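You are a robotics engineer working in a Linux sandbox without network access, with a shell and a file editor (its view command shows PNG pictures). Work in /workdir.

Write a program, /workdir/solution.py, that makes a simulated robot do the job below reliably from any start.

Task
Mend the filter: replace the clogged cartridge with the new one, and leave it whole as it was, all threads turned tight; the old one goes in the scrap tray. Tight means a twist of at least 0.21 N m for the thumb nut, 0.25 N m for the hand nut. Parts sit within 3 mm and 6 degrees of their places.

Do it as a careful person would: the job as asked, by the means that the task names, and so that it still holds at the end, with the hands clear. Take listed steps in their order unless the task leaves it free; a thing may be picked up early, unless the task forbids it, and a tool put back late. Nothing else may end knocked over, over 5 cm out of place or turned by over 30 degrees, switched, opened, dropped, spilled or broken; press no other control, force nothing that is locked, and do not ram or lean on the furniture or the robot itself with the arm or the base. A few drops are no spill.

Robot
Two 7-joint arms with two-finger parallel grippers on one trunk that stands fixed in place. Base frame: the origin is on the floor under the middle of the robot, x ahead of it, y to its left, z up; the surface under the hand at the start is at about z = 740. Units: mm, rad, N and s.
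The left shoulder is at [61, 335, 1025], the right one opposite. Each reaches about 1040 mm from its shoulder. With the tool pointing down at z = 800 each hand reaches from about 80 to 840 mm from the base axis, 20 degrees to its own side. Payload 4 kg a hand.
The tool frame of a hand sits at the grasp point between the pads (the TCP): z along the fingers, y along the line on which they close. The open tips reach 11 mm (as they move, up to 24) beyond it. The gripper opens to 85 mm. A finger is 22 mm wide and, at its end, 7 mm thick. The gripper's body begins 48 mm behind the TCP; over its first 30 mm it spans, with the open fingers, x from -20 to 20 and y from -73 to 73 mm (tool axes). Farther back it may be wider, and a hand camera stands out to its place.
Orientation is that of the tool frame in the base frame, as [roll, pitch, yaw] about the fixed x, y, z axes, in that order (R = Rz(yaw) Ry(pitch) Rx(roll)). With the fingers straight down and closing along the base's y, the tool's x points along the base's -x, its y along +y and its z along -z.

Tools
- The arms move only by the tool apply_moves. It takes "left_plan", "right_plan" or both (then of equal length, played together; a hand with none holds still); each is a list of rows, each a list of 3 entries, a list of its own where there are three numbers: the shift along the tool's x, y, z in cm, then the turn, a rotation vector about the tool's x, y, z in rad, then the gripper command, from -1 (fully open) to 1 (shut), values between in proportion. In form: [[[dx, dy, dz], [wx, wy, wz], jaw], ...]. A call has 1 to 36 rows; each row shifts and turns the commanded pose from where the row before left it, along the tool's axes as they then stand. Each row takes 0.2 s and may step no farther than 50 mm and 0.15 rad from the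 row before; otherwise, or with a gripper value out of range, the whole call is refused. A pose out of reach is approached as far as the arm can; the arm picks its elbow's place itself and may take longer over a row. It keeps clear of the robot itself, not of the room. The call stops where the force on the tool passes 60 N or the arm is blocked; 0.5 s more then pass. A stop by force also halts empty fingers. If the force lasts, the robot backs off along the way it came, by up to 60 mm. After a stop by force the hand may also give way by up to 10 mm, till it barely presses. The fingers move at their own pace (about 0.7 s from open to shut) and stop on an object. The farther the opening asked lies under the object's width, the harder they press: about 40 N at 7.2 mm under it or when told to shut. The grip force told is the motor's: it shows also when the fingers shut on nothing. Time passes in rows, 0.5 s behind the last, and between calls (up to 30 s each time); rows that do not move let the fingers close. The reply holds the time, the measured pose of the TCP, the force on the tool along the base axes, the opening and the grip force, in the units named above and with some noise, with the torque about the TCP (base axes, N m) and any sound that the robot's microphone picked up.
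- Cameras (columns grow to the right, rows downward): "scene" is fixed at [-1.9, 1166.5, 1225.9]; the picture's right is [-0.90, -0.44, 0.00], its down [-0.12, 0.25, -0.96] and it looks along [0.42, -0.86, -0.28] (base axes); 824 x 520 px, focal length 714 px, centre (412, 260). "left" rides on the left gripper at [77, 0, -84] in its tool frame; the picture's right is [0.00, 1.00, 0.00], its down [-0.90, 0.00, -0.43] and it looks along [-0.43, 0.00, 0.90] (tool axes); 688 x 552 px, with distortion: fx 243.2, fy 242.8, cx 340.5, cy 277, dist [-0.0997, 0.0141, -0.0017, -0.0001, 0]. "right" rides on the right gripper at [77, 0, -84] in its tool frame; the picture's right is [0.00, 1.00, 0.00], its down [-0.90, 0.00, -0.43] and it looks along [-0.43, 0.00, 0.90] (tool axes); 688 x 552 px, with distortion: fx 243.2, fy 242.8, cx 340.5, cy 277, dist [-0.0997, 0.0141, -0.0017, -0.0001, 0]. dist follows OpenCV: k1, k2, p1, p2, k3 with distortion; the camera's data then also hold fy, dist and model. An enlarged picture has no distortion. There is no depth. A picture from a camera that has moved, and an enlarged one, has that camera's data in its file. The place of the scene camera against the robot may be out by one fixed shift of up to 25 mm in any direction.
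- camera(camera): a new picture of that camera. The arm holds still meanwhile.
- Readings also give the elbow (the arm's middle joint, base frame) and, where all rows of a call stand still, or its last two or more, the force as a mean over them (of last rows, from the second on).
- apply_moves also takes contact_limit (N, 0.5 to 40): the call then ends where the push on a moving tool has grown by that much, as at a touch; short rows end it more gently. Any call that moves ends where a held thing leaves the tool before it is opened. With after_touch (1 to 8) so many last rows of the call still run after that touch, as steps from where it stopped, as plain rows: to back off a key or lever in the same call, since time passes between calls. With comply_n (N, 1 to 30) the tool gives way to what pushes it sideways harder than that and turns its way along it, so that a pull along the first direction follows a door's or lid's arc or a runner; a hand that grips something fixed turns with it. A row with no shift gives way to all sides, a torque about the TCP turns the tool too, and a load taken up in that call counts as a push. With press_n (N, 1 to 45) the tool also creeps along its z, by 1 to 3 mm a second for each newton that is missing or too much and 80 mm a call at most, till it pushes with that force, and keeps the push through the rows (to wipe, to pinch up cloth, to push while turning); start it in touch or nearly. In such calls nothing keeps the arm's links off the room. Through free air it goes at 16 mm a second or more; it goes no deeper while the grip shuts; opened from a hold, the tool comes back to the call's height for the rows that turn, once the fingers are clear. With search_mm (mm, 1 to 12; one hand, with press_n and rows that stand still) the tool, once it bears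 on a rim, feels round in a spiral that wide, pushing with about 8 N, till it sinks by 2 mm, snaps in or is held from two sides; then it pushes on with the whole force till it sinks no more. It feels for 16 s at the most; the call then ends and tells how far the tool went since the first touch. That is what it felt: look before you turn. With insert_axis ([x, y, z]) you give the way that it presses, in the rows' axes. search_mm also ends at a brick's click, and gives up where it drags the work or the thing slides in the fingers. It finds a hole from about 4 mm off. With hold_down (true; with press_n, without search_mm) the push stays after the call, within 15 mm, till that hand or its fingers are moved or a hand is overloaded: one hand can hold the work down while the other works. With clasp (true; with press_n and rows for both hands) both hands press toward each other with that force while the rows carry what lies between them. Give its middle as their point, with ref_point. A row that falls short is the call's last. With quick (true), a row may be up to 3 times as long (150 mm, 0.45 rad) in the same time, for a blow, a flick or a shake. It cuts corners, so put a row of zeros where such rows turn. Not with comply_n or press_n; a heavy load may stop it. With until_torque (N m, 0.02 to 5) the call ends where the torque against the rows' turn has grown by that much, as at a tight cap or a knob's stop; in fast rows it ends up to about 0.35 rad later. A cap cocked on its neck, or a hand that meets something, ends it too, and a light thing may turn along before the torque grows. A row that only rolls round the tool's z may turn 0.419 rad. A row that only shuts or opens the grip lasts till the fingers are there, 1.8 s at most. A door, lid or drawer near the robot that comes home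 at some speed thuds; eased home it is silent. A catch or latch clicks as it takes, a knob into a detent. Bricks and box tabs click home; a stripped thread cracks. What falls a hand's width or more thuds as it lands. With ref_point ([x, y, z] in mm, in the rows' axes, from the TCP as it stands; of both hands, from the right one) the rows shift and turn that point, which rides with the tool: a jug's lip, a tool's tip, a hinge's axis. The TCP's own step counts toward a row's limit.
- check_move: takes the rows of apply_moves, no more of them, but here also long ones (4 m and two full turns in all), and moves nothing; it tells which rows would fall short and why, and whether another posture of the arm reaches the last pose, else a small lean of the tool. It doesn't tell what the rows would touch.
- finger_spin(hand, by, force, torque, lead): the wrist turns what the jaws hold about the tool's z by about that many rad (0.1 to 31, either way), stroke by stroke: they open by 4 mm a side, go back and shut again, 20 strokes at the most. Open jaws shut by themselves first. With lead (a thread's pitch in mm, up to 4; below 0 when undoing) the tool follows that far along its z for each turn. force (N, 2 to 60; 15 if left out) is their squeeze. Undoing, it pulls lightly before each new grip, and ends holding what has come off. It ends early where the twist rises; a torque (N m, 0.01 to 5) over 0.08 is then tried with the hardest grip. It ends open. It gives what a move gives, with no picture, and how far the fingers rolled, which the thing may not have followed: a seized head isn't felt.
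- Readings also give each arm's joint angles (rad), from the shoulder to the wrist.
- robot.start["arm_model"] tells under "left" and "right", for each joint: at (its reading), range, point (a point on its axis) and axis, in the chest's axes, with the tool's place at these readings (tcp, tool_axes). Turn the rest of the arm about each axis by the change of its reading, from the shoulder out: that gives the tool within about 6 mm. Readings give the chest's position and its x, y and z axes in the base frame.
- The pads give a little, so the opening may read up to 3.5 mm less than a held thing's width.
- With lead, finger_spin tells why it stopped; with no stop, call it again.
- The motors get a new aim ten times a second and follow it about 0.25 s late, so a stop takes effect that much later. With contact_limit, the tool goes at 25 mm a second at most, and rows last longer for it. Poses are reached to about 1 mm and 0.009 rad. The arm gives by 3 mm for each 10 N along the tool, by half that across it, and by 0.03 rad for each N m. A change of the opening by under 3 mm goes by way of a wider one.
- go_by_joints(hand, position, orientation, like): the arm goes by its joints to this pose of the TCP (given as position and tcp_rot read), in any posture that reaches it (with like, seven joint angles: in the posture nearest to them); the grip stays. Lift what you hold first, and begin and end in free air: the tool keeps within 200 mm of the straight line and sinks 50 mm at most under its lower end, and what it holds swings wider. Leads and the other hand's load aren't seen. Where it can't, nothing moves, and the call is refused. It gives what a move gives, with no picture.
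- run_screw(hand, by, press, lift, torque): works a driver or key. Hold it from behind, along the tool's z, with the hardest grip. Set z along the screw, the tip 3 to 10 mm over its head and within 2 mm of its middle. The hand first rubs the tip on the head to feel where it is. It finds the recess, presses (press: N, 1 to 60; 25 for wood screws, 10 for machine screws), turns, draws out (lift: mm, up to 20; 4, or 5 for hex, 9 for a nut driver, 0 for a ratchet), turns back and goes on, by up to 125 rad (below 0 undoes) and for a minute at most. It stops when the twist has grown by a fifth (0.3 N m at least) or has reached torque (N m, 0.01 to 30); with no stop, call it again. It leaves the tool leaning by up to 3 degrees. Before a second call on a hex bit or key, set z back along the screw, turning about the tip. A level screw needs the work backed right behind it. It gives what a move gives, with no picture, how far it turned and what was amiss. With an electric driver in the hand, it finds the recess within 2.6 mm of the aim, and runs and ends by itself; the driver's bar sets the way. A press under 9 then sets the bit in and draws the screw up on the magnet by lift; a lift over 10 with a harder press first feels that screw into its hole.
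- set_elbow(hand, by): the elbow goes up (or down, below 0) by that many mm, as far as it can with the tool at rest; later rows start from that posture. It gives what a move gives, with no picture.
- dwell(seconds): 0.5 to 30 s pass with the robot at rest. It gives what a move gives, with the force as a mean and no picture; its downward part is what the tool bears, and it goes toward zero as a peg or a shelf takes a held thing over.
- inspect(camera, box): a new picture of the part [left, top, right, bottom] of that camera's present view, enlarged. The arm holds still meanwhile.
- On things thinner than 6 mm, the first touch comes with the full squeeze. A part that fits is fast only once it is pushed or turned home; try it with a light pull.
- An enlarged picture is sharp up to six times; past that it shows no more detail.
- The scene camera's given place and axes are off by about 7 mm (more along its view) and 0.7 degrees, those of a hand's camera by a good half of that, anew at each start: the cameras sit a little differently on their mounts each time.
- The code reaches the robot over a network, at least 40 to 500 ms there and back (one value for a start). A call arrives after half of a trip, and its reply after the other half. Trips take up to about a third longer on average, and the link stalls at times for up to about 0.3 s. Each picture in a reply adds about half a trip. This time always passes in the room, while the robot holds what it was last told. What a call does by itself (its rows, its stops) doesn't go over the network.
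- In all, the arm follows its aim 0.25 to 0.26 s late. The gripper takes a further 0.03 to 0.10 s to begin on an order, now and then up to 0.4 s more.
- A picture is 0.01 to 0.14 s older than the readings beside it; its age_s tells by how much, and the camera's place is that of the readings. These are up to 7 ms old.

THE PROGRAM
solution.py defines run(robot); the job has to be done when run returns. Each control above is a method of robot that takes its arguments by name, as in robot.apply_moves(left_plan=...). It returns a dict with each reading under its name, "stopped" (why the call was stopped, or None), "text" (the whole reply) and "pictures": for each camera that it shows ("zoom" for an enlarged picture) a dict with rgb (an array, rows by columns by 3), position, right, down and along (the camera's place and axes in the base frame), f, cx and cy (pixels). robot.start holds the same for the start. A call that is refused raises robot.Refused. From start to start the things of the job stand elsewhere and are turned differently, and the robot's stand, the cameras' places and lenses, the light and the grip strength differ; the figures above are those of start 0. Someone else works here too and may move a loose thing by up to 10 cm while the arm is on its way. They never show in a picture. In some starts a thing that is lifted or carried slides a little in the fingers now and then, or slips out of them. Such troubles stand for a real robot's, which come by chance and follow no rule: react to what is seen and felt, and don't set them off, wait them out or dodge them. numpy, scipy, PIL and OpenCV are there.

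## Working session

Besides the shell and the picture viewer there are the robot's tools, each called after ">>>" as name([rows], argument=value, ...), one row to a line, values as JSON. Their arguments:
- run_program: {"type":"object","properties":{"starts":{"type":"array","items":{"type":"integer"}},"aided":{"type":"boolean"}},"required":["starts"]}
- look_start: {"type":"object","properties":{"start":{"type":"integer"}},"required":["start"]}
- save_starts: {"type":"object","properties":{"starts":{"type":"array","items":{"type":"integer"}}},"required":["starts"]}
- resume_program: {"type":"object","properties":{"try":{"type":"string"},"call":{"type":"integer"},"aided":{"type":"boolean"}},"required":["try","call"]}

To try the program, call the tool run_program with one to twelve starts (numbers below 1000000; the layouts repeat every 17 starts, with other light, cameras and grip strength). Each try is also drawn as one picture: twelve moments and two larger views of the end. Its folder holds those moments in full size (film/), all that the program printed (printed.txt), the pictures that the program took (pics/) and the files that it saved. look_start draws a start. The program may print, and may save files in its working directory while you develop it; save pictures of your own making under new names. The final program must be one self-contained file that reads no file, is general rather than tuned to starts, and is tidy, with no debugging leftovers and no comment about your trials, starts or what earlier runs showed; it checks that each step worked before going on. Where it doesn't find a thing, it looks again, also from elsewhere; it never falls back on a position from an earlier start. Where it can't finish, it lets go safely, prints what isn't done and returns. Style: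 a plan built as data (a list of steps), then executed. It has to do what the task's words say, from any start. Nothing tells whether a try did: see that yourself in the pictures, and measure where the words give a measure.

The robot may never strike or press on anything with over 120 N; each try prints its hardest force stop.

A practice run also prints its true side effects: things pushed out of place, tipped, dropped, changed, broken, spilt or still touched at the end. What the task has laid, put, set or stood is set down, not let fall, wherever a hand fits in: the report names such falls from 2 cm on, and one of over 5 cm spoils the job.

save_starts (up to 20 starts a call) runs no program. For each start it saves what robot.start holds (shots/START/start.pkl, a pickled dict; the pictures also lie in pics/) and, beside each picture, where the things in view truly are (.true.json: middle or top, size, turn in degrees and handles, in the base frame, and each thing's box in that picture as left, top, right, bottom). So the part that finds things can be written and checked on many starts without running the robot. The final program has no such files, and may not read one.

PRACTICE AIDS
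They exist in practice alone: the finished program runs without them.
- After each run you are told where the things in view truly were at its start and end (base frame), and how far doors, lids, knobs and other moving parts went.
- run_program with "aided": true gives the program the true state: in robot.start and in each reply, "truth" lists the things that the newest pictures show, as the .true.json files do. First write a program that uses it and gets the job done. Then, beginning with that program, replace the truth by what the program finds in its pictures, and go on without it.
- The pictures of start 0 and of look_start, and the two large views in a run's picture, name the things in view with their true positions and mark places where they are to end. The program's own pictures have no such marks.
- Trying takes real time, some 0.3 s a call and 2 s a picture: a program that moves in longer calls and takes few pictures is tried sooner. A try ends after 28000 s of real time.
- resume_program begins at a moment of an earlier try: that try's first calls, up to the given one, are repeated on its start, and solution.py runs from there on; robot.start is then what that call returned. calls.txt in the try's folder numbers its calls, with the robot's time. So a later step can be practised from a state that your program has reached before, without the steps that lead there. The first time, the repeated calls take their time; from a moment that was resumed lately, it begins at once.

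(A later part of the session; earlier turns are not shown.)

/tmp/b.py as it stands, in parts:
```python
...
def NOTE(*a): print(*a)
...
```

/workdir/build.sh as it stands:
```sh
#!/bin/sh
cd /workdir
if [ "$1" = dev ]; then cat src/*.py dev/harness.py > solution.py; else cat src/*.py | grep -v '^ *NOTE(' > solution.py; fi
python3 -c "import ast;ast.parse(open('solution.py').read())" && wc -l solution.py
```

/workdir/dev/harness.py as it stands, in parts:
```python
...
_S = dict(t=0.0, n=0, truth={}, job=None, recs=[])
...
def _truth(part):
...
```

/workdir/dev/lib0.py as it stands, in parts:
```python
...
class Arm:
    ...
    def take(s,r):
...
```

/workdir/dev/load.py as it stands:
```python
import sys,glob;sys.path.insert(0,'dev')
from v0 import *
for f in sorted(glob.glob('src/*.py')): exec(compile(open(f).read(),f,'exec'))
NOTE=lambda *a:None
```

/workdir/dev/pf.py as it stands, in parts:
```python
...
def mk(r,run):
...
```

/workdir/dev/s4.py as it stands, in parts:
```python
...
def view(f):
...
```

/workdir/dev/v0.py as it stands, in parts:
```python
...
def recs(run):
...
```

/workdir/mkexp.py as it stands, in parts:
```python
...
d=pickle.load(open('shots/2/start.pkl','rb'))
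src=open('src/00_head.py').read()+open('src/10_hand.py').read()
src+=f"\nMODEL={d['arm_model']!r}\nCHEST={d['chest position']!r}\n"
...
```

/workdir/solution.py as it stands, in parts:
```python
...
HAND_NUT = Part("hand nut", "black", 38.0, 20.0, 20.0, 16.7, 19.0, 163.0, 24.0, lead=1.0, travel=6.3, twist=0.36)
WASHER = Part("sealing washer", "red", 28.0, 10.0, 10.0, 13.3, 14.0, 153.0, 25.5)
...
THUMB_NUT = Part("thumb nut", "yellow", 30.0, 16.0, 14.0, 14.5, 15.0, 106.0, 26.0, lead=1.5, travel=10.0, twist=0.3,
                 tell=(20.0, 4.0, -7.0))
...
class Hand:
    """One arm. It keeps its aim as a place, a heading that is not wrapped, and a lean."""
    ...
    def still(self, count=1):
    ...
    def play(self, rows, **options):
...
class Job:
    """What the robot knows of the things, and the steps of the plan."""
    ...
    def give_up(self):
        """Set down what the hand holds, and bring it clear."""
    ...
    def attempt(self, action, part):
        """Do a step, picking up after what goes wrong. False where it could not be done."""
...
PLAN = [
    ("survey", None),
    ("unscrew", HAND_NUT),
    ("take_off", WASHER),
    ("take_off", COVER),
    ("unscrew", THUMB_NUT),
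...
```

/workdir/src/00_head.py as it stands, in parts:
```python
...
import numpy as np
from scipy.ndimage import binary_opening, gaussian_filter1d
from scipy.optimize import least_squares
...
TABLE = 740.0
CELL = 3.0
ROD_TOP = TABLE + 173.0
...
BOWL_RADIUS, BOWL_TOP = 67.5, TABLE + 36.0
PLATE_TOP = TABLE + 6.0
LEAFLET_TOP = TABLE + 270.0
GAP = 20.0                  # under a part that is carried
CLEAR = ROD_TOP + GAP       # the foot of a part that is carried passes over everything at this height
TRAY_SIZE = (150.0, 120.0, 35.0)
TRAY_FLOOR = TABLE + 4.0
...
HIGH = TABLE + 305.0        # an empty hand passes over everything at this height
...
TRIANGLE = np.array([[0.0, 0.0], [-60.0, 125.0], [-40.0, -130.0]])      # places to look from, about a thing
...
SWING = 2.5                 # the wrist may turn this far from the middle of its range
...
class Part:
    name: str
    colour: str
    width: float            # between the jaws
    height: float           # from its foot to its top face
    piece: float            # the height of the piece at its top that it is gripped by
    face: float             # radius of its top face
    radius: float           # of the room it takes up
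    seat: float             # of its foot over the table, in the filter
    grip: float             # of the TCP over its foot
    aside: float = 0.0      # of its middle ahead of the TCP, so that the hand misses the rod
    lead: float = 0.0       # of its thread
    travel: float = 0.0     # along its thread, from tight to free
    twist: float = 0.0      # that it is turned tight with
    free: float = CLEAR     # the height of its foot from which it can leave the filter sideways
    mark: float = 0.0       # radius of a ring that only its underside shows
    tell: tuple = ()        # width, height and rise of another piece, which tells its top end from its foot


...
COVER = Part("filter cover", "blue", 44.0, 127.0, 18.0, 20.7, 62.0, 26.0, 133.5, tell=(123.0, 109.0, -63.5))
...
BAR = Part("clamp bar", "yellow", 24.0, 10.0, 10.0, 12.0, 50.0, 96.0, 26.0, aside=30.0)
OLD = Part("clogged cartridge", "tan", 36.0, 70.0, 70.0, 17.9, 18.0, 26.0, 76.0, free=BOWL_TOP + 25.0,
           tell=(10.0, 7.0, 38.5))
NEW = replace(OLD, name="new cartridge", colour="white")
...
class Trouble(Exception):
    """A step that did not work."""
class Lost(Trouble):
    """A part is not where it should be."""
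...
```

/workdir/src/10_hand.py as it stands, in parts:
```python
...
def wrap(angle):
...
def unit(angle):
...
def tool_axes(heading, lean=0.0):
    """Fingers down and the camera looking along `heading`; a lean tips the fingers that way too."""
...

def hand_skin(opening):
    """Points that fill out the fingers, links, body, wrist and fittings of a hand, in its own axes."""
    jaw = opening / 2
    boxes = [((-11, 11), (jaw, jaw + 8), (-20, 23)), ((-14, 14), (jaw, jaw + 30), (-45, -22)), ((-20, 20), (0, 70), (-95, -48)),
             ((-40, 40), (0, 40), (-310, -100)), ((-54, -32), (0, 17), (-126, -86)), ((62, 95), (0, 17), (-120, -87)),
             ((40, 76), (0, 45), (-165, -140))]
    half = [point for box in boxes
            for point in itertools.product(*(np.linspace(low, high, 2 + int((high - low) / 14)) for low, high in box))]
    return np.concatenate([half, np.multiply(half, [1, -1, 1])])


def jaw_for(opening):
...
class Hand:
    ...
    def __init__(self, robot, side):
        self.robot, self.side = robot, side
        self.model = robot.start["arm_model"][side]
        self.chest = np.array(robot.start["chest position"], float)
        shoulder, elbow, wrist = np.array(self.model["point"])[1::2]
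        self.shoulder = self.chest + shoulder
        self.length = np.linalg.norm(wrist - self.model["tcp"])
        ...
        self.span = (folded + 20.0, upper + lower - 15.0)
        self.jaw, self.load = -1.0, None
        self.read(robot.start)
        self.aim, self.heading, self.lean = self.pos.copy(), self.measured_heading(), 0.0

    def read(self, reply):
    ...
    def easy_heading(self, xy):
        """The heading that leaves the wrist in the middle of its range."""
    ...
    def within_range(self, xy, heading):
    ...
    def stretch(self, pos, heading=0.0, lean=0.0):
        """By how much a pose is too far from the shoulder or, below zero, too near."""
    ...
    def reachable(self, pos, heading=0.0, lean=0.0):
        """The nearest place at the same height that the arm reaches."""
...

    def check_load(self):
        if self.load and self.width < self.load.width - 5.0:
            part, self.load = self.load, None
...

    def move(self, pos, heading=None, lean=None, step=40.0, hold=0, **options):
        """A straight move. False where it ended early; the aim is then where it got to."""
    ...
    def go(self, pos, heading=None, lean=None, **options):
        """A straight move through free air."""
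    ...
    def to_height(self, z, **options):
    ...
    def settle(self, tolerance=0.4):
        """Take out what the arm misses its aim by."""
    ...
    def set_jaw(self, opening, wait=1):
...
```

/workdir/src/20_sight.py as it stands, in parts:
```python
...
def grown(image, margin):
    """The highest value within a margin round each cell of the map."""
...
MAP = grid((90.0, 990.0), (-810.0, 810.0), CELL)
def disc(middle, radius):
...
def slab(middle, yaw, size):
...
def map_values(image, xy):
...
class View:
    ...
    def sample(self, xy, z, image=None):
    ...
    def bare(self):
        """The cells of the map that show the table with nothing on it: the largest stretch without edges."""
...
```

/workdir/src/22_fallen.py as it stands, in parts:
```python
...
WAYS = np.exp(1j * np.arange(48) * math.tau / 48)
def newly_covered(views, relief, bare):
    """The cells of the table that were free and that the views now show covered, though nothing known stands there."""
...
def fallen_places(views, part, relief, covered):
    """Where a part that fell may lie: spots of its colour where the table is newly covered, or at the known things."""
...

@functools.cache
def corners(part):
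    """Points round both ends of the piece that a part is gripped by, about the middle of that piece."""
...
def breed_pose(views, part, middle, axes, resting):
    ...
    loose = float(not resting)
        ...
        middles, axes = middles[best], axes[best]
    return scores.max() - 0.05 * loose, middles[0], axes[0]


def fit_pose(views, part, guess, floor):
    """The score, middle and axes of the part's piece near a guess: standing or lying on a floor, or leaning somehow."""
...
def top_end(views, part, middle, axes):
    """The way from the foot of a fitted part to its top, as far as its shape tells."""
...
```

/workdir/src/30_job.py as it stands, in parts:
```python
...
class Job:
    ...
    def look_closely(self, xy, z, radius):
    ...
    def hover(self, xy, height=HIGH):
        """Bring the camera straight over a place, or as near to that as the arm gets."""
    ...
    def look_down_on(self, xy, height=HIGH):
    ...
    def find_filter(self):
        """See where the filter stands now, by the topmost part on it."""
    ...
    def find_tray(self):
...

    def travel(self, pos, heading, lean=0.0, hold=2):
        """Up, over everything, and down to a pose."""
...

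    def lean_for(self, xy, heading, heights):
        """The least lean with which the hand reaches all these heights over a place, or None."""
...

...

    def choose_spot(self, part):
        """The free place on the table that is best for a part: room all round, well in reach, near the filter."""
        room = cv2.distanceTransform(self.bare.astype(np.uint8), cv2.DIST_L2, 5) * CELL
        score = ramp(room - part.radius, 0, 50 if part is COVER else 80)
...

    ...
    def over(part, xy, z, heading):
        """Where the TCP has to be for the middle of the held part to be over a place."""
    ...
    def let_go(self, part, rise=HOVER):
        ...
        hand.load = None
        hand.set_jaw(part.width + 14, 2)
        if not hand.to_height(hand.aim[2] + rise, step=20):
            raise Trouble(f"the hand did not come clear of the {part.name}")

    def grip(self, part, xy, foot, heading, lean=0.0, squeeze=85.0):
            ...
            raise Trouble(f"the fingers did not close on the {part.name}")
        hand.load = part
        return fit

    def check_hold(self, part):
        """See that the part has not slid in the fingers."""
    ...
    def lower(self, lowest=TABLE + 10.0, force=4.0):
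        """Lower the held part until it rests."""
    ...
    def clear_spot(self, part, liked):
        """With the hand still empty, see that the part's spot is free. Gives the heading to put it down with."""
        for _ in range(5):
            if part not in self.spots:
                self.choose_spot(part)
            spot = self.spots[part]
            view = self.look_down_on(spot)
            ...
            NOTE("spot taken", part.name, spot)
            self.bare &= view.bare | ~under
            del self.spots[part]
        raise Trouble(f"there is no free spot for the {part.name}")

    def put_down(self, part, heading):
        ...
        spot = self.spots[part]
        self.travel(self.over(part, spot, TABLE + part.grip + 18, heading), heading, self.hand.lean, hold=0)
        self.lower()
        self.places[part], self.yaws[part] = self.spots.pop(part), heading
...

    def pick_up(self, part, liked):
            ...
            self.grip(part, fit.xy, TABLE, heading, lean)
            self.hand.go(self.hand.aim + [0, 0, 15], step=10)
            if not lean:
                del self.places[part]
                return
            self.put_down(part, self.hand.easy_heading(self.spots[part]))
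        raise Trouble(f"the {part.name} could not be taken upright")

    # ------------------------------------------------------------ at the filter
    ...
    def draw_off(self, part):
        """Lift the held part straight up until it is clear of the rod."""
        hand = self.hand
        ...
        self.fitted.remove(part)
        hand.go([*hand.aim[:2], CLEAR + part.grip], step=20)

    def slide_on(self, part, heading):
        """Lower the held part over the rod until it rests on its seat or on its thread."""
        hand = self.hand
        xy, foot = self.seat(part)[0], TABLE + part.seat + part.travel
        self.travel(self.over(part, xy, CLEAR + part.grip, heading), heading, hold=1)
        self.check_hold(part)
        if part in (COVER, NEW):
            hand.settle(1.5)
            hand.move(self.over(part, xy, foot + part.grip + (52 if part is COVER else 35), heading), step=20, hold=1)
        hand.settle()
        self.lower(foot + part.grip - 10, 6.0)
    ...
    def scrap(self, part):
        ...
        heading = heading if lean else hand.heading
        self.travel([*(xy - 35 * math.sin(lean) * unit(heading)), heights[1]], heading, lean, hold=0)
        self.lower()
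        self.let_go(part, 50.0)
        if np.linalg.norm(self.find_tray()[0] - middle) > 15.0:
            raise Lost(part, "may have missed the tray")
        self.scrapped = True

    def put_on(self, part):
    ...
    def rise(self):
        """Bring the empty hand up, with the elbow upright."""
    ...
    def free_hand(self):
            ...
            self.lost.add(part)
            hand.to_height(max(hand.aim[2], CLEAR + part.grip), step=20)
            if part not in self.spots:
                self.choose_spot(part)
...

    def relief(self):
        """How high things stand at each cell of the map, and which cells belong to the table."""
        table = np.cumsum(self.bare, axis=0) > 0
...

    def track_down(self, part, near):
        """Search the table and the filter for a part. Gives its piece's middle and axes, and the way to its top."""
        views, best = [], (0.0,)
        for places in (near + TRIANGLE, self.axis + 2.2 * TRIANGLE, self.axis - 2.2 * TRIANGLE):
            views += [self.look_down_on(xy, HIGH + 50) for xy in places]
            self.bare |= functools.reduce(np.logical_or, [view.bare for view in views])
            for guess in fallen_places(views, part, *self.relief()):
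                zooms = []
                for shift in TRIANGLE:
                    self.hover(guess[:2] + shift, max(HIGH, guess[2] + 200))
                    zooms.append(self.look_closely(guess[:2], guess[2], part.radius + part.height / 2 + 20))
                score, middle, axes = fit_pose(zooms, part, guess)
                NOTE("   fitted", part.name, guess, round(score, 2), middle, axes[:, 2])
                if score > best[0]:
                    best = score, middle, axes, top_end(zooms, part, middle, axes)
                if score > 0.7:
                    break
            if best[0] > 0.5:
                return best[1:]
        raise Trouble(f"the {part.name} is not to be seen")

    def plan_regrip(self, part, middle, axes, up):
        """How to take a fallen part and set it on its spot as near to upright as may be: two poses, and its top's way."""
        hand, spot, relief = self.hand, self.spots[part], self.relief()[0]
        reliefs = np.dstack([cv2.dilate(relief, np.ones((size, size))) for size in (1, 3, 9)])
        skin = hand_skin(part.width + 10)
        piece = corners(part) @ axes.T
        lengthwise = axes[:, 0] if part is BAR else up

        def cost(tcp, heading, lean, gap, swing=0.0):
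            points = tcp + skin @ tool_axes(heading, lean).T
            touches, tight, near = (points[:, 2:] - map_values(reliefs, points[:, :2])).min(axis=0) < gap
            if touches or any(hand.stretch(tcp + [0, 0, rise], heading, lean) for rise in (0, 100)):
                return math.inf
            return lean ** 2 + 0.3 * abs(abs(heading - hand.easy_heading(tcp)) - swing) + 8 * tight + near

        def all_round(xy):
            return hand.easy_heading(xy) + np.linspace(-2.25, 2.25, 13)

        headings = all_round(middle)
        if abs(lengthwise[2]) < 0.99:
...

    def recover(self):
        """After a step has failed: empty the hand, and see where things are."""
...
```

View /workdir/start0/pics/000_scene.png

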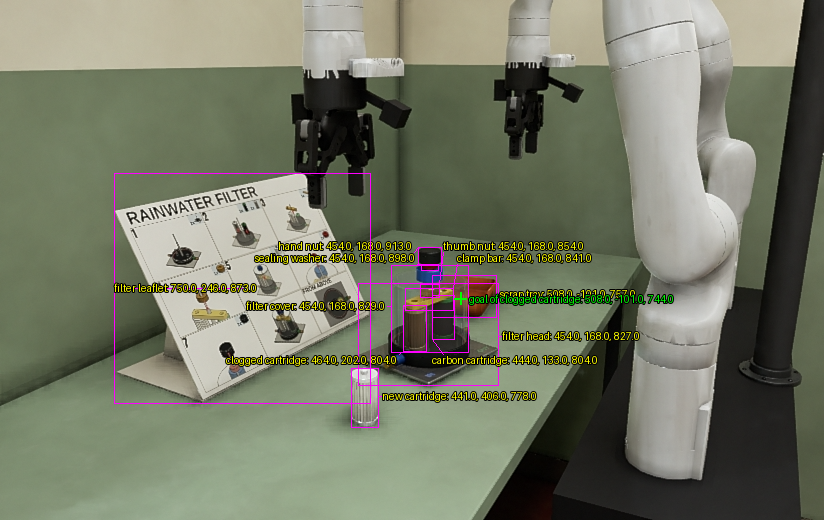

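```bash
cd /workdir && cp -r src /tmp/src_before_ctx5 && python3 - <<'E'
def sub(s,a,b,n=1):
    assert s.count(a)>=1,(a,s.count(a))
    if n==1: assert s.count(a)==1,(a,s.count(a))
    return s.replace(a,b)
p='src/00_head.py'; s=open(p).read()
s=sub(s,"LEAFLET_TOP = TABLE + 270.0\n","LEAFLET_HEIGHT, LEAFLET_SLOPE = 270.0, 1.6\n")
s=sub(s,"    tell: tuple = ()        # width","    pip: float = 0.0        # stands up from its top face by this much\n    tell: tuple = ()        # width")
s=sub(s,"free=BOWL_TOP + 25.0,\n           tell=","free=BOWL_TOP + 25.0,\n           pip=7.0, tell=")
s=sub(s,"from scipy.ndimage import binary_opening, gaussian_filter1d","from scipy.ndimage import binary_opening, gaussian_filter1d")
open(p,'w').write(s)

p='src/10_hand.py'; s=open(p).read()
s=sub(s,"        self.jaw, self.load = -1.0, None\n","        self.jaw, self.load, self.snug = -1.0, None, 0.0\n")
s=sub(s,'''    def check_load(self):
        if self.load and self.width < self.load.width - 5.0:''','''    def take(self, part):
        self.load, self.snug = part, self.width

    def check_load(self):
        if self.load and self.width < self.snug - 3.5:''')
s=sub(s,"def hand_skin(opening):","@functools.cache\ndef hand_skin(opening):")
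open(p,'w').write(s)

p='src/22_fallen.py'; s=open(p).read()
s=sub(s,"scores.max() - 0.05 * loose","scores.max() - 0.12 * loose")
s+='''

def shows_mark(view, part, xy, z):
    """Whether a face shows the ring that is on the part's underside."""
    radii = part.mark + np.arange(-2.5, 2.5, 0.2)
    light = view.sample(xy + radii[:, None, None] * np.column_stack([WAYS.real, WAYS.imag]), z)[0][..., 0]
    NOTE("   mark", part.name, np.median(np.ptp(light, axis=0)))
    return np.median(np.ptp(light, axis=0)) > 0.22
'''
open(p,'w').write(s)

p='src/30_job.py'; s=open(p).read()
a=s.index("    def travel("); b=s.index("    def lean_for(")
s=s[:a]+'''    def known_relief(self):
        """How high the filter, the tray and the parts stand at each cell of the map."""
        layers = [(slab(self.axis, self.inlet, (156, 156)), PLATE_TOP), (slab(self.axis, self.inlet, (206, 16)), TABLE + 24),
                  (disc(self.axis, BOWL_RADIUS), BOWL_TOP), (disc(self.axis, COVER.radius), TABLE + COVER.seat),
                  (disc(self.seat(NEW)[0], 7), BOWL_TOP + 4), (disc(self.axis, 5), ROD_TOP)]
        if self.tray:
            layers += [(slab(*self.tray, np.add(TRAY_SIZE[:2], margin)), z)
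                       for margin, z in ((6, TABLE + TRAY_SIZE[2]), (-16, TRAY_FLOOR))]
        height = np.full(MAP.shape[:2], TABLE, np.float32)
        for where, z in layers:
            height[where] = z
        things = [(part, self.seat(part)[0], self.inlet, self.foot(part)) for part in self.fitted]
        for part, xy, yaw, foot in things + [(part, xy, self.yaws.get(part), TABLE) for part, xy in self.places.items()]:
            body = slab(xy, yaw, (2 * BAR.radius, BAR.width)) if part is BAR else disc(xy, part.width / 2)
            height = np.maximum(height, body * np.float32(foot + part.height + part.pip))
            if part is COVER:
                height = np.maximum(height, disc(xy, part.radius) * np.float32(foot + part.height - part.piece))
        return height

    def relief(self):
        """The same, with whatever else hides the table taken to lean back as the leaflet does."""
        known = self.known_relief()
        hidden = (np.cumsum(self.bare, axis=0) > 0) & ~self.bare & (grown(known, 18.0) <= TABLE)
        hidden = binary_opening(hidden, np.ones((13, 13)))
        depth = cv2.dilate(np.cumsum(hidden, axis=0, dtype=np.float32) * CELL, np.ones((1, 15))) * hidden
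        return np.maximum(known, TABLE + np.clip(LEAFLET_SLOPE * (depth - 9.0), 0.0, LEAFLET_HEIGHT))

    def travel(self, pos, heading, lean=0.0):
        """Take the empty hand up, over everything, and down to a pose."""
        hand = self.hand
        pos = np.array(pos, float)
        level = max(pos[2], HIGH)
        if np.linalg.norm(pos[:2] - hand.aim[:2]) > 15 or math.hypot(heading - hand.heading, lean - hand.lean) > 0.1:
            if hand.aim[2] < level - 1:
                hand.go(hand.reachable([*hand.aim[:2], level], hand.heading, hand.lean))
            hand.go(hand.reachable([*pos[:2], level], heading, lean), heading, lean)
        hand.go(pos, heading, lean, hold=2)

    def carry(self, pos, heading, lean=0.0, margin=9.0):
        """Take the held part to a pose. It stays close over the table and rises only to pass over things."""
        hand, part = self.hand, self.hand.load
        relief, highest = grown(self.relief(), margin), CLEAR + part.grip
        underside = np.array([(*(share * part.radius * unit(way)), -part.grip)
                              for share in (0.0, 0.4, 0.7, 1.0) for way in np.angle(WAYS)])

        def level(x, y, heading, lean):
            points = np.vstack([hand_skin(part.width) @ tool_axes(heading, lean).T, underside + [*(part.aside * unit(heading)), 0]])
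            z = (map_values(relief, points[:, :2] + [x, y]) - points[:, 2]).max() + GAP
            return highest if hand.stretch(np.array([x, y, z]), heading, lean) else min(z, highest)

        poses = np.linspace([*hand.aim[:2], hand.heading, hand.lean], [*pos[:2], heading, lean], 50)
        levels = np.array([level(*pose) for pose in poses])
        low, high, end = levels.min(), levels.max(), len(poses) - 1
        raised = np.flatnonzero(levels > low + 1.0)
        first, last = (max(raised[0] - 1, 0), min(raised[-1] + 1, end)) if len(raised) else (0, end)
        NOTE("carry", part.name, round(low - part.grip - TABLE), round(high - part.grip - TABLE), first, last)
        for start, stop, z in ((0, first, low), (first, last, high), (last, end, low)):
            for pose in poses[[start, stop]] if stop > start else ():
                goal = hand.reachable([*pose[:2], z], *pose[2:])
                if np.linalg.norm(goal - hand.aim) > 3.0 or pose[2] != hand.heading:
                    hand.go(goal, *pose[2:])
        hand.go(pos, heading, lean, hold=1)

'''+s[b:]
s=sub(s,'''    def choose_spot(self, part):
        """The free place on the table that is best for a part: room all round, well in reach, near the filter."""
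        room = cv2.distanceTransform(self.bare.astype(np.uint8), cv2.DIST_L2, 5) * CELL''','''    def choose_spot(self, part, taken=False):
        """The free place on the table that is best for a part: room all round, well in reach, near the filter."""
        room = cv2.distanceTransform((self.bare > taken).astype(np.uint8), cv2.DIST_L2, 5) * CELL''')
s=sub(s,"        hand.set_jaw(part.width + 14, 2)\n","        hand.set_jaw(max(hand.width, part.width) + 14, 2)\n")
s=sub(s,"""        hand.load = part
        return fit""","""        hand.take(part)
        return fit""")
s=sub(s,"""        for _ in range(5):
            if part not in self.spots:
                self.choose_spot(part)
""","""        taken = False
        for _ in range(5):
            if part not in self.spots:
                self.choose_spot(part, taken)
""")
s=sub(s,"            self.bare &= view.bare | ~under\n","            taken = taken | (under & ~view.bare)\n")
s=sub(s,"        self.travel(self.over(part, spot, TABLE + part.grip + 18, heading), heading, self.hand.lean, hold=0)\n","        self.carry(self.over(part, spot, TABLE + part.grip + GAP, heading), heading, self.hand.lean)\n")
s=sub(s,"""            self.hand.go(self.hand.aim + [0, 0, 15], step=10)
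            if not lean:
                del self.places[part]
                return
""","""            del self.places[part]
            self.hand.go(self.hand.aim + [0, 0, GAP], step=10)
            if not lean:
                return
""")
s=sub(s,'"""Lift the held part straight up until it is clear of the rod."""','"""Lift the held part straight up until it is free of the filter."""')
s=sub(s,"hand.go([*hand.aim[:2], CLEAR + part.grip], step=20)","hand.go([*hand.aim[:2], part.free + part.grip], step=20)")
s=sub(s,'"""Lower the held part over the rod until it rests on its seat or on its thread."""','"""Lower the held part over the rod or its spigot until it rests on its seat or on its thread."""')
s=sub(s,"""        self.travel(self.over(part, xy, CLEAR + part.grip, heading), heading, hold=1)
        self.check_hold(part)
        if part in (COVER, NEW):
            hand.settle(1.5)
            hand.move(self.over(part, xy, foot + part.grip + (52 if part is COVER else 35), heading), step=20, hold=1)
""","""        self.carry(self.over(part, xy, part.free + part.grip, heading), heading)
        self.check_hold(part)
        if part is COVER:
            hand.settle(1.5)
            hand.move(self.over(part, xy, foot + part.grip + 52, heading), step=20, hold=1)
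""")
s=sub(s,"""        self.travel([*(xy - 35 * math.sin(lean) * unit(heading)), heights[1]], heading, lean, hold=0)
        self.lower()
        self.let_go(part, 50.0)
        if np.linalg.norm(self.find_tray()[0] - middle) > 15.0:
            raise Lost(part, "may have missed the tray")
        self.scrapped = True
""","""        self.carry([*(xy - 35 * math.sin(lean) * unit(heading)), heights[1]], heading, lean, margin=9.0 + 50.0 * abs(lean))
        self.lower()
        rests = hand.pos[2] < heights[0] + 12.0
        self.let_go(part, 50.0)
        if np.linalg.norm(self.find_tray()[0] - middle) > 15.0 or not rests:
            raise Lost(part, "may have missed the tray")
        self.places[part], self.scrapped = xy, True
""")
s=sub(s,"""            hand.to_height(max(hand.aim[2], CLEAR + part.grip), step=20)
""","")
a=s.index("    def relief(self):\n        \"\"\"How high things stand"); b=s.index("    def recover(self):")
s=s[:a]+'''    def track_down(self, part, near):
        """Search the table and the filter for a part. Gives its piece's middle and axes, and the way to its top."""
        seat, seat_height = self.seat(part)[0], TABLE + part.seat + part.travel
        guesses = [np.array([*seat, seat_height + part.height - part.piece / 2])] if np.linalg.norm(near - seat) < 40 else []
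        outside = self.axis + [0.0, math.copysign(400.0, self.hand.shoulder[1])]
        views, tried, best = [], [], (0.0,)
        for middle, spread in ((near, 1.0), (self.axis, 2.2), (self.axis, -2.2), (outside, 2.2)):
            views += [self.look_down_on(xy, HIGH + 50) for xy in middle + spread * TRIANGLE]
            self.bare |= functools.reduce(np.logical_or, [view.bare for view in views])
            relief = self.known_relief()
            covered = newly_covered(views, relief, self.bare)
            guesses += fallen_places(views, part, relief, covered)
            while guesses and best[0] < 0.72:
                guess = guesses.pop(0)
                if any(np.linalg.norm(guess - other) < 15 for other in tried):
                    continue
                tried.append(guess)
                floor = np.median(relief[disc(guess[:2], part.width / 2)])
                score, *pose = self.examine(part, guess, seat_height if np.linalg.norm(guess[:2] - seat) < 12 else floor)
                score += 0.15 * covered[disc(pose[0][:2], part.radius)].any()
                NOTE("   fitted", part.name, guess, floor, round(score, 2), pose[0], pose[2])
                best = max(best, (score, *pose), key=lambda fit: fit[0])
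            if best[0] > 0.55:
                return best[1:]
        raise Trouble(f"the {part.name} is not to be seen")

    def examine(self, part, guess, floor):
        """Look closely at a place from three sides: how well the part fits there, its pose and the way to its top."""
        views = []
        for shift in TRIANGLE:
            self.hover(guess[:2] + shift, max(HIGH, guess[2] + 200))
            views.append(self.look_closely(guess[:2], guess[2], part.radius + part.height / 2 + 24))
        score, middle, axes = fit_pose(views, part, guess, floor)
        return score, middle, axes, top_end(views, part, middle, axes)

    def upside_down(self, part, middle):
        top = middle[2] + part.piece / 2
        self.hover(middle[:2], max(top + 150, HIGH - 80))
        return shows_mark(self.look_closely(middle[:2], top, part.face + 12), part, middle[:2], top)

    def all_round(self, xy):
        return self.hand.easy_heading(xy) + np.linspace(-2.25, 2.25, 13)

    def holds(self, part, middle, axes, up):
        """The ways to hold a fallen part: the heading, the point between the jaws and the width there."""
        lengthwise = axes[:, 0] if part is BAR else up
        way = math.atan2(lengthwise[1], lengthwise[0])
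        slack = max(np.abs(corners(part) @ axes.T @ lengthwise).max() - 15.0, 0.0)
        holds = [(heading, middle + slide * lengthwise, part.width)
                 for heading in (self.all_round(middle) if abs(lengthwise[2]) > 0.99 else (way, way + math.pi))
                 for slide in np.unique(np.linspace(-slack, slack, 5))]
        if abs(up[2]) < 0.2 and part not in (BAR, COVER):
            holds += [(way + side * math.pi / 2, middle + up * part.pip / 2, part.height + part.pip) for side in (-1, 1)]
        holds = [(self.hand.within_range(middle, heading), point, width) for heading, point, width in holds]
        return [hold for hold in holds if abs(hold[0] - self.hand.easy_heading(middle)) < SWING]

    def plan_regrip(self, part, middle, axes, up):
        """How to take a fallen part and set it on its spot as near to upright as may be.

        Gives the width to close on, the two poses of the hand, and the way that the part's top will then point.
        """
        hand, spot, relief = self.hand, self.spots[part], self.relief()
        reliefs = np.dstack([grown(relief, margin) for margin in (0.0, 3.0, 12.0)])
        piece = corners(part) @ axes.T

        def cost(skin, tcp, heading, lean, gap, swing=0.0):
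            points = tcp + skin @ tool_axes(heading, lean).T
            touches, tight, near = (points[:, 2:] - map_values(reliefs, points[:, :2])).min(axis=0) < gap
            if touches or any(hand.stretch(tcp + [0, 0, rise], heading, lean) for rise in (0, 60)):
                return math.inf
            return lean ** 2 + 0.3 * abs(abs(heading - hand.easy_heading(tcp)) - swing) + 8 * tight + near

        options = []
        pad = [(across, 0.0, depth) for across in (-7.0, 0.0, 7.0) for depth in (6.0, 12.0, 16.0, 19.0)]
        for (heading, between, width), lean, point in itertools.product(
                self.holds(part, middle, axes, up), np.radians(range(-60, 50, 5)), pad):
            tool, skin = tool_axes(heading, lean), hand_skin(min(width + 10, 85.0))
            tcp = between - tool @ point
            held = (middle - tcp) @ tool
            over_body = (skin - held) @ (up @ tool) + part.piece / 2
            if held[2] + (piece @ tool[:, 2]).min() < -24 or (part is COVER and over_body.min() < 1.0):
                continue
            grip_cost = cost(skin, tcp, heading, lean, 0.5) + np.abs(point).sum() / 20 + np.linalg.norm(between - middle) / 60
            tilt = math.atan2(up[:2] @ unit(heading), up[2])
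            ends = [(lean + wrap(tilt - pitch), pitch, 5 * abs(pitch)) for pitch in (0.0, math.pi / 2, -math.pi / 2)]
            for end_lean, pitch, price in [(lean, None, 20.0)] if width != part.width else ends[:1] if part is BAR else ends:
                rest = part.height - part.piece / 2 if pitch == 0 else part.radius
                if (grip_cost < math.inf and -1.14 < end_lean < 0.88
                        and rest + ((skin - held) @ tool_axes(0.0, end_lean)[2]).min() > -2.0):
                    options.append((grip_cost + end_lean ** 2 + price, width, (tcp, heading, lean), skin, held, end_lean, rest, pitch))
        for _, width, grip, skin, held, lean, rest, pitch in sorted(options, key=lambda option: option[0]):
            ends = [([*spot, TABLE + rest] - tool_axes(heading, lean) @ held, heading, lean) for heading in self.all_round(spot)]
            costs = [cost(skin, *end, -2.5, abs(pitch or 0.0)) for end in ends]
            if min(costs) < math.inf:
                end = ends[np.argmin(costs)]
                return width, grip, end, tool_axes(*end[1:]) @ (up @ tool_axes(*grip[1:]))
        raise Trouble(f"the hand cannot get at the {part.name}")

    def regrip(self, part, width, grip, end):
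        """Take a fallen part in one pose of the hand and set it down in another."""
        hand = self.hand
        hand.jaw = jaw_for(width + 10)
        self.travel(grip[0] + [0, 0, 60], *grip[1:])
        hand.settle(1.0)
        hand.to_height(grip[0][2] + 30, step=5, contact_limit=8)
        hand.settle()
        hand.to_height(grip[0][2], step=5, contact_limit=6)
        NOTE("   at part", hand.pos - grip[0], hand.stopped)
        if hand.aim[2] > grip[0][2] + 4.0:
            raise Trouble(f"the fingers met something over the {part.name}")
        hand.set_jaw(0.0, 2)
        NOTE("   shut", hand.width)
        if abs(hand.width - width) > 4.0:
            raise Trouble(f"the fingers did not close on the {part.name}")
        if not hand.to_height(hand.aim[2] + 15, step=4, contact_limit=12):
            raise Trouble(f"the {part.name} is caught")
        hand.take(part)
        self.carry(end[0] + [0, 0, GAP], *end[1:], margin=45.0)
        self.lower()
        NOTE("   set down", hand.pos - end[0])
        self.let_go(part)

    def retrieve(self, part):
        """Find a part that got away. Unless it fell where it belongs, stand it on a free place."""
        if part in self.fitted:
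            self.fitted.remove(part)
        near, expected = self.places.pop(part, self.hand.aim[:2]), np.zeros(3)
        with contextlib.suppress(Trouble):
            self.find_filter()
        for _ in range(7):
            middle, axes, up = self.track_down(part, near)
            near, foot = middle[:2], middle[2] + part.piece / 2 - part.height
            standing = abs(up[2]) > 0.96 and foot > TABLE - 8
            if standing:
                up = np.array([0.0, 0.0, -1.0 if part.mark and self.upside_down(part, middle) else 1.0])
            elif up @ expected < -0.7:
                up = -up
            NOTE("   found", part.name, middle, up)
            if part is OLD and self.tray and map_values(slab(*self.tray, TRAY_SIZE[:2]), near) and middle[2] < TRAY_FLOOR + 42:
                self.places[part], self.scrapped = near, True
                break
            if standing and up[2] > 0:
                self.raised[part] = float(np.clip(foot - TABLE - part.seat, 0.0, part.travel))
                if (abs(foot - self.foot(part)) < 3.0 and np.linalg.norm(near - self.seat(part)[0]) < 4.0
                        and (part is not BAR or abs(axes[:2, 0] @ unit(self.inlet)) > 0.997)):
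                    self.fitted.append(part)
                    break
                if abs(foot - TABLE) < 3.5 and self.relief()[disc(near, part.radius + 30)].max() <= TABLE:
                    self.places[part], self.yaws[part] = near, math.atan2(axes[1, 0], axes[0, 0])
                    self.spots.pop(part, None)
                    break
            self.clear_spot(part, self.hand.heading)
            width, grip, end, expected = self.plan_regrip(part, middle, axes, up)
            NOTE("   regrip", width, grip[0], np.degrees(grip[1:]), end[0], np.degrees(end[1:]), expected)
            self.regrip(part, width, grip, end)
            near = self.spots[part]
            self.rise()
        else:
            raise Trouble(f"the {part.name} could not be stood up")
        self.lost.remove(part)

'''+s[b:]
open(p,'w').write(s)
E
grep -n 'self.travel\|hold=' src/30_job.py; ./build.sh dev
```

```text
55:        self.travel(self.hand.reachable([*(xy + CAMERA_BEHIND * unit(heading)), height]), heading)
184:        hand.go(pos, heading, lean, hold=2)
209:        hand.go(pos, heading, lean, hold=1)
278:        self.travel(self.over(part, xy, foot + part.grip + HOVER, heading), heading, lean)
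285:        hand.go(self.over(part, fit.xy, height + max(part.height + 30 - part.grip, 0) + 8, heading), heading, hold=1)
387:            hand.move(self.over(part, xy, foot + part.grip + 52, heading), step=20, hold=1)
412:            hand.to_height(start + lift, hold=3)
433:        hand.go([*self.axis, self.foot(part) + part.grip], heading, hold=1)
484:            hand.go(hand.reachable([*(fit.xy + behind * unit(heading)), top + rise]), heading, hold=2)
732:        self.travel(grip[0] + [0, 0, 60], *grip[1:])
1632 solution.py
```

```bash
cd /workdir && cat > dev/drops.py <<'E'

# practice drops: the fingers open now and then on the way of a carried part
_rng = np.random.default_rng()
_D = dict(armed=False, hazard={})
_play = Hand.play
def _play2(s, rows, **options):
    job = _S["job"]
    if _D["armed"] and s.load and s.load not in job.fitted and not options:
        for k, row in enumerate(rows):
            if np.linalg.norm(row[0]) > 0.3 and _rng.uniform() < _D["hazard"].get(s.load, 0.0):
                _D["armed"] = False
                at = s.aim + sum(tool_axes(s.heading, s.lean) @ r[0] for r in rows[:k + 1]) * 10
                NOTE("DROP", s.load.name, "row", k, "of", len(rows), "foot", round(at[2] - s.load.grip - TABLE), "from axis", round(np.linalg.norm(at[:2] - job.axis)))
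                rows = (rows + s.still(3))[:k + 3]
                _play(s, [[r[0], r[1], jaw_for(s.load.width + 20) if i >= k else r[2]] for i, r in enumerate(rows)])
                s.play(s.still(3)); s.stopped = "dropped"; return
    _play(s, rows, **options)
Hand.play = _play2
_retrieve = Job.retrieve
def _retrieve2(s, part):
    t0 = _S["t"]; _retrieve(s, part); t = _truth(part); NOTE("RECOVERED", part.name, t, "in", round(_S["t"] - t0))
    if part in (WASHER, BAR) and part in s.places:
        xy = s.places[part]; h = s.hand; e = h.easy_heading(xy); h.jaw = -1.0
        s.travel(h.reachable([*(xy + 30 * unit(e)), TABLE + part.height + 100]), e); s.look_closely(xy, TABLE + part.height, part.radius + 10)
        _S["recs"][-1].update(face=part.name, xy=xy, tilt=_truth(part)[1])
Job.retrieve = _retrieve2
_track3 = Job.track_down
def _track4(s, part, near):
    if part in _D.setdefault("gone", set()): raise Trouble("gone")
    try: return _track3(s, part, near)
    except Trouble: _D["gone"].add(part); raise
Job.track_down = _track4
def _run(robot):
    job = Job(robot); failed = set()
    _D["hazard"] = HAZARD
    for action, part in PLAN:
        if part in failed: continue
        _D["armed"] = True
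        if not job.attempt(action, part):
            NOTE("FAILED", action, part and part.name, part and _truth(part)); job.give_up(); failed |= job.lost | {part}; job.lost.clear()
            if part is None or part in job.fitted: return
E
cat > /tmp/x.py <<'E'
HAZARD = {HAND_NUT: 0.025, WASHER: 0.025, COVER: 0.025, THUMB_NUT: 0.025, BAR: 0.025, OLD: 0.05, NEW: 0.05}
E
cat src/*.py dev/harness.py dev/drops.py /tmp/x.py > solution.py
cat > /tmp/t3.py <<'E'
# offline smoke test of carry and plan_regrip with a fake arm
exec(open('dev/pf.py').read())
NOTE=print
class R:
    start=start(0); Refused=RuntimeError
job=Job(R); h=job.hand
run='019_start0';Rr=recs(run)
job.bare=functools.reduce(np.logical_or,[mk(Rr[n],run).bare for n in sorted(Rr)[:4]])|disc([441,406],45)
job.axis=np.array([454.,168]);job.inlet=math.radians(74);job.tray=(np.array([508.,-101]),math.radians(-82));job.places[NEW]=np.array([441.,406])
def go(pos,heading=None,lean=None,**k):
    h.aim=np.array(pos,float);h.heading=h.heading if heading is None else heading;h.lean=h.lean if lean is None else lean;print('   go',h.aim,round(h.heading,2),'foot',round(h.aim[2]-h.load.grip-740))
h.go=go
for p in (COVER,BAR,HAND_NUT,THUMB_NUT,WASHER): job.choose_spot(p)
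for p in (HAND_NUT,WASHER,COVER,THUMB_NUT,BAR,OLD):
    job.fitted.remove(p);h.load=p;xy,h.heading=job.seat(p);h.aim=job.over(p,xy,p.free+p.grip,h.heading);t=time.time()
    if p is OLD: job.carry([508,-101,744+76+55],h.heading)
    else: job.carry(job.over(p,job.spots[p],TABLE+p.grip+GAP,h.heading),h.heading);job.places[p]=job.spots.pop(p);job.yaws[p]=h.heading
    print(time.time()-t)
p=NEW;h.load=p;h.aim=job.over(p,job.places.pop(p),TABLE+p.grip+GAP,h.heading);job.carry(job.over(p,job.seat(p)[0],p.free+p.grip,job.seat(p)[1]),job.seat(p)[1])
rel=job.relief();cv2.imwrite('/tmp/m.png',cv2.resize(np.clip(np.sqrt(rel-740)*15,0,255).astype(np.uint8)[::-1,::-1],None,fx=1.5,fy=1.5))
job.choose_spot(NEW)
for part,m,r in ((NEW,[646,300,758],(90,0,-5)),(NEW,[400,520,758],(90,0,30)),(HAND_NUT,[648,359,759],(90,0,-5)),(HAND_NUT,[600,300,750],(180,0,0)),(COVER,[420,520,802],(90,0,40))):
    ax=Rotation.from_euler('xyz',r,degrees=True).as_matrix();t=time.time();job.spots[part]=job.spots[NEW]
    try: w,g,e,x=job.plan_regrip(part,np.array(m,float),ax,ax[:,2]);print(part.name,w,g[0],np.degrees(g[1:]),e[0],np.degrees(e[1:]),x,time.time()-t)
    except Trouble as t: print(t)
E
python3 /tmp/t3.py
```

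```text
carry hand nut 20 193 0 34
   go [532.41 290.82 957.  ] 2.74 foot 193
   go [532.41 290.82 784.  ] 2.74 foot 20
   go [567. 345. 784.] 2.74 foot 20
   go [567. 345. 784.] 2.74 foot 20
0.20905375480651855
carry sealing washer 20 193 0 37
   go [389.82  41.14 958.5 ] 2.74 foot 193
   go [389.82  41.14 785.5 ] 2.74 foot 20
   go [369.    0.  785.5] 2.74 foot 20
   go [369.    0.  785.5] 2.74 foot 20
0.17525601387023926
carry filter cover 20 193 0 37
   go [ 548.39  437.57 1066.5 ] 2.74 foot 193
   go [548.39 437.57 893.5 ] 2.74 foot 20
   go [579.  525.  893.5] 2.74 foot 20
   go [579.  525.  893.5] 2.74 foot 20
0.16560888290405273
carry thumb nut 20 193 0 42
   go [412.   458.57 959.  ] 2.74 foot 193
   go [412.   458.57 786.  ] 2.74 foot 20
   go [405. 507. 786.] 2.74 foot 20
   go [405. 507. 786.] 2.74 foot 20
0.1928102970123291
carry clamp bar 20 193 0 42
   go [411.45 558.31 959.  ] 1.29 foot 193
   go [411.45 558.31 786.  ] 1.29 foot 20
   go [405.73 628.16 786.  ] 1.29 foot 20
   go [405.73 628.16 786.  ] 1.29 foot 20
0.23264098167419434
carry clogged cartridge 20 193 0 49
   go [ 463.92  202.61 1009.  ] 1.29 foot 193
   go [ 508. -101. 1009.] 1.29 foot 193
   go [ 508. -101.  875.] 1.29 foot 59
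0.22352123260498047
carry new cartridge 20 60 29 49
   go [454.57 285.62 836.  ] 1.29 foot 20
   go [454.57 285.62 876.  ] 1.29 foot 60
   go [463.92 202.61 876.  ] 1.29 foot 60
   go [463.92 202.61 877.  ] 1.29 foot 61
new cartridge 77.0 [642.41 296.8  776.71] [175. -10.] [378.48 397.9  776.71] [191.78 -10.  ] [ 0.2  -0.98  0.  ] 1.05596923828125
new cartridge 36.0 [403.18 514.49 774.26] [120.  45.] [371.14 414.93 781.36] [127.32 -45.  ] [-0.  0.  1.] 1.6551315784454346
hand nut 20.0 [643.87 359.36 774.45] [175. -15.] [378.61 398.62 774.45] [234.75 -15.  ] [ 0.82 -0.58  0.  ] 0.46294450759887695
hand nut 38.0 [594.24 302.71 766.26] [154.77 -45.  ] [385.44 386.35 765.36] [105.84  45.  ] [-0.27  0.96  0.  ] 1.93021821975708
filter cover 44.0 [429.24 508.99 816.26] [130.  25.] [372.35 413.34 872.37] [127.32 -65.  ] [-0. -0.  1.] 0.1914970874786377
```

View /tmp/m.png

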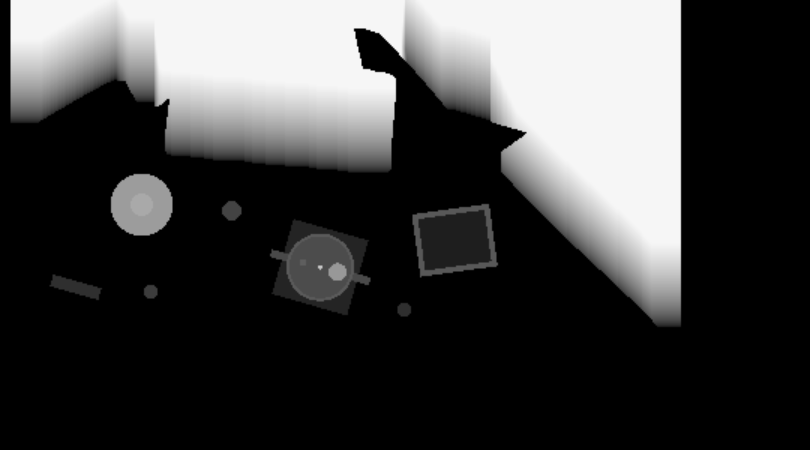

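```bash
cd /workdir && python3 - <<'E'
p='src/30_job.py'; s=open(p).read()
a=s.index("        def level(x, y, heading, lean):"); b=s.index("    def lean_for(")
s=s[:a]+'''        def level(x, y, heading, lean):
            ahead = part.aside * unit(heading)
            points = np.vstack([hand_skin(part.width) @ tool_axes(heading, lean).T, underside + [*ahead, 0.0]])
            z = (map_values(relief, points[:, :2] + [x, y]) - points[:, 2]).max() + GAP
            if np.linalg.norm([x, y] + ahead - self.axis) < 95.0 + part.radius:
                z = max(z, part.free + part.grip)
            return highest if hand.stretch(np.array([x, y, z]), heading, lean) else min(z, highest)

        poses = np.linspace([*hand.aim[:2], hand.heading, hand.lean], [*pos[:2], heading, lean], 50)
        levels = np.array([level(*pose) for pose in poses])
        levels = np.minimum(levels + (levels.min() - levels) % 42.0, levels.max())
        levels = np.minimum(np.maximum.accumulate(levels), np.maximum.accumulate(levels[::-1])[::-1]).round()
        NOTE("carry", part.name, [(z - part.grip - TABLE, len(list(g))) for z, g in itertools.groupby(levels.tolist())])
        start = 0
        for z, legs in itertools.groupby(np.maximum(levels[:-1], levels[1:])):
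            stop = start + len(list(legs))
            for pose in poses[[start, stop]]:
                goal = hand.reachable([*pose[:2], z], *pose[2:])
                if np.linalg.norm(goal - hand.aim) > 3.0 or abs(pose[2] - hand.heading) > 0.01:
                    hand.go(goal, *pose[2:])
            start = stop
        hand.go(pos, heading, lean, hold=1)

'''+s[b:]
open(p,'w').write(s)
E
python3 /tmp/t3.py | grep -v '^0\.' | head -48; cat src/*.py dev/harness.py dev/drops.py /tmp/x.py > solution.py
```

```text
carry hand nut [(193.0, 27), (146.0, 2), (104.0, 5), (20.0, 16)]
   go [516.27 265.53 957.  ] 2.74 foot 193
   go [516.27 265.53 910.  ] 2.74 foot 146
   go [520.88 272.76 910.  ] 2.74 foot 146
   go [520.88 272.76 868.  ] 2.74 foot 104
   go [532.41 290.82 868.  ] 2.74 foot 104
   go [532.41 290.82 784.  ] 2.74 foot 20
   go [567. 345. 784.] 2.74 foot 20
   go [567. 345. 784.] 2.74 foot 20
carry sealing washer [(192.5, 29), (146.5, 2), (104.5, 6), (20.5, 13)]
   go [403.69  68.57 958.  ] 2.74 foot 192
   go [403.69  68.57 912.  ] 2.74 foot 146
   go [400.22  61.71 912.  ] 2.74 foot 146
   go [400.22  61.71 870.  ] 2.74 foot 104
   go [389.82  41.14 870.  ] 2.74 foot 104
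   go [389.82  41.14 786.  ] 2.74 foot 20
   go [369.   0. 786.] 2.74 foot 20
   go [369.    0.  785.5] 2.74 foot 20
carry filter cover [(192.5, 21), (62.5, 16), (20.5, 13)]
   go [ 507.57  321.   1066.  ] 2.74 foot 192
   go [507.57 321.   936.  ] 2.74 foot 62
   go [548.39 437.57 936.  ] 2.74 foot 62
   go [548.39 437.57 894.  ] 2.74 foot 20
   go [579. 525. 894.] 2.74 foot 20
   go [579.  525.  893.5] 2.74 foot 20
carry thumb nut [(193.0, 16), (104.0, 24), (62.0, 2), (20.0, 8)]
   go [438.   278.69 959.  ] 2.74 foot 193
   go [438.   278.69 870.  ] 2.74 foot 104
   go [414.   444.73 870.  ] 2.74 foot 104
   go [414.   444.73 828.  ] 2.74 foot 62
   go [412.   458.57 828.  ] 2.74 foot 62
   go [412.   458.57 786.  ] 2.74 foot 20
   go [405. 507. 786.] 2.74 foot 20
   go [405. 507. 786.] 2.74 foot 20
carry clamp bar [(193.0, 15), (104.0, 17), (62.0, 10), (20.0, 8)]
   go [433.49 288.86 959.  ] 1.29 foot 193
   go [433.49 288.86 870.  ] 1.29 foot 104
   go [419.61 458.51 870.  ] 1.29 foot 104
   go [419.61 458.51 828.  ] 1.29 foot 62
   go [411.45 558.31 828.  ] 1.29 foot 62
   go [411.45 558.31 786.  ] 1.29 foot 20
   go [405.73 628.16 786.  ] 1.29 foot 20
   go [405.73 628.16 786.  ] 1.29 foot 20
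carry clogged cartridge [(62.0, 1), (193.0, 9), (146.0, 6), (104.0, 2), (62.0, 32)]
   go [ 463.92  202.61 1009.  ] 1.29 foot 193
   go [ 472.92  140.65 1009.  ] 1.29 foot 193
   go [472.92 140.65 962.  ] 1.29 foot 146
   go [478.32 103.47 962.  ] 1.29 foot 146
```

```bash
cd /workdir && python3 - <<'E'
p='src/30_job.py'; s=open(p).read()
s=s.replace("levels = np.array([level(*pose) for pose in poses])","levels = np.round([level(*pose) for pose in poses])").replace("np.maximum.accumulate(levels[::-1])[::-1]).round()","np.maximum.accumulate(levels[::-1])[::-1])")
open(p,'w').write(s)
E
python3 /tmp/t3.py | tail -12; cat src/*.py dev/harness.py dev/drops.py /tmp/x.py > solution.py; cp /tmp/x.py dev/x_hazard.py; cp /tmp/t3.py dev/t_carry.py; cp /tmp/t2.py dev/t_fit.py
```

```text
   go [ 508. -101.  875.] 1.29 foot 59
0.1508655548095703
carry new cartridge [(20.0, 30), (61.0, 20)]
   go [454.57 285.62 836.  ] 1.29 foot 20
   go [454.57 285.62 877.  ] 1.29 foot 61
   go [463.92 202.61 877.  ] 1.29 foot 61
   go [463.92 202.61 877.  ] 1.29 foot 61
new cartridge 77.0 [642.41 296.8  776.71] [175. -10.] [378.48 397.9  776.71] [191.78 -10.  ] [ 0.2  -0.98  0.  ] 0.9857203960418701
new cartridge 36.0 [403.18 514.49 774.26] [120.  45.] [371.14 414.93 781.36] [127.32 -45.  ] [-0.  0.  1.] 1.3190932273864746
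hand nut 20.0 [643.87 359.36 774.45] [175. -15.] [378.61 398.62 774.45] [234.75 -15.  ] [ 0.82 -0.58  0.  ] 0.44538164138793945
hand nut 38.0 [594.24 302.71 766.26] [154.77 -45.  ] [385.44 386.35 765.36] [105.84  45.  ] [-0.27  0.96  0.  ] 1.4980850219726562
filter cover 44.0 [429.24 508.99 816.26] [130.  25.] [372.35 413.34 872.37] [127.32 -65.  ] [-0. -0.  1.] 0.18098926544189453
```

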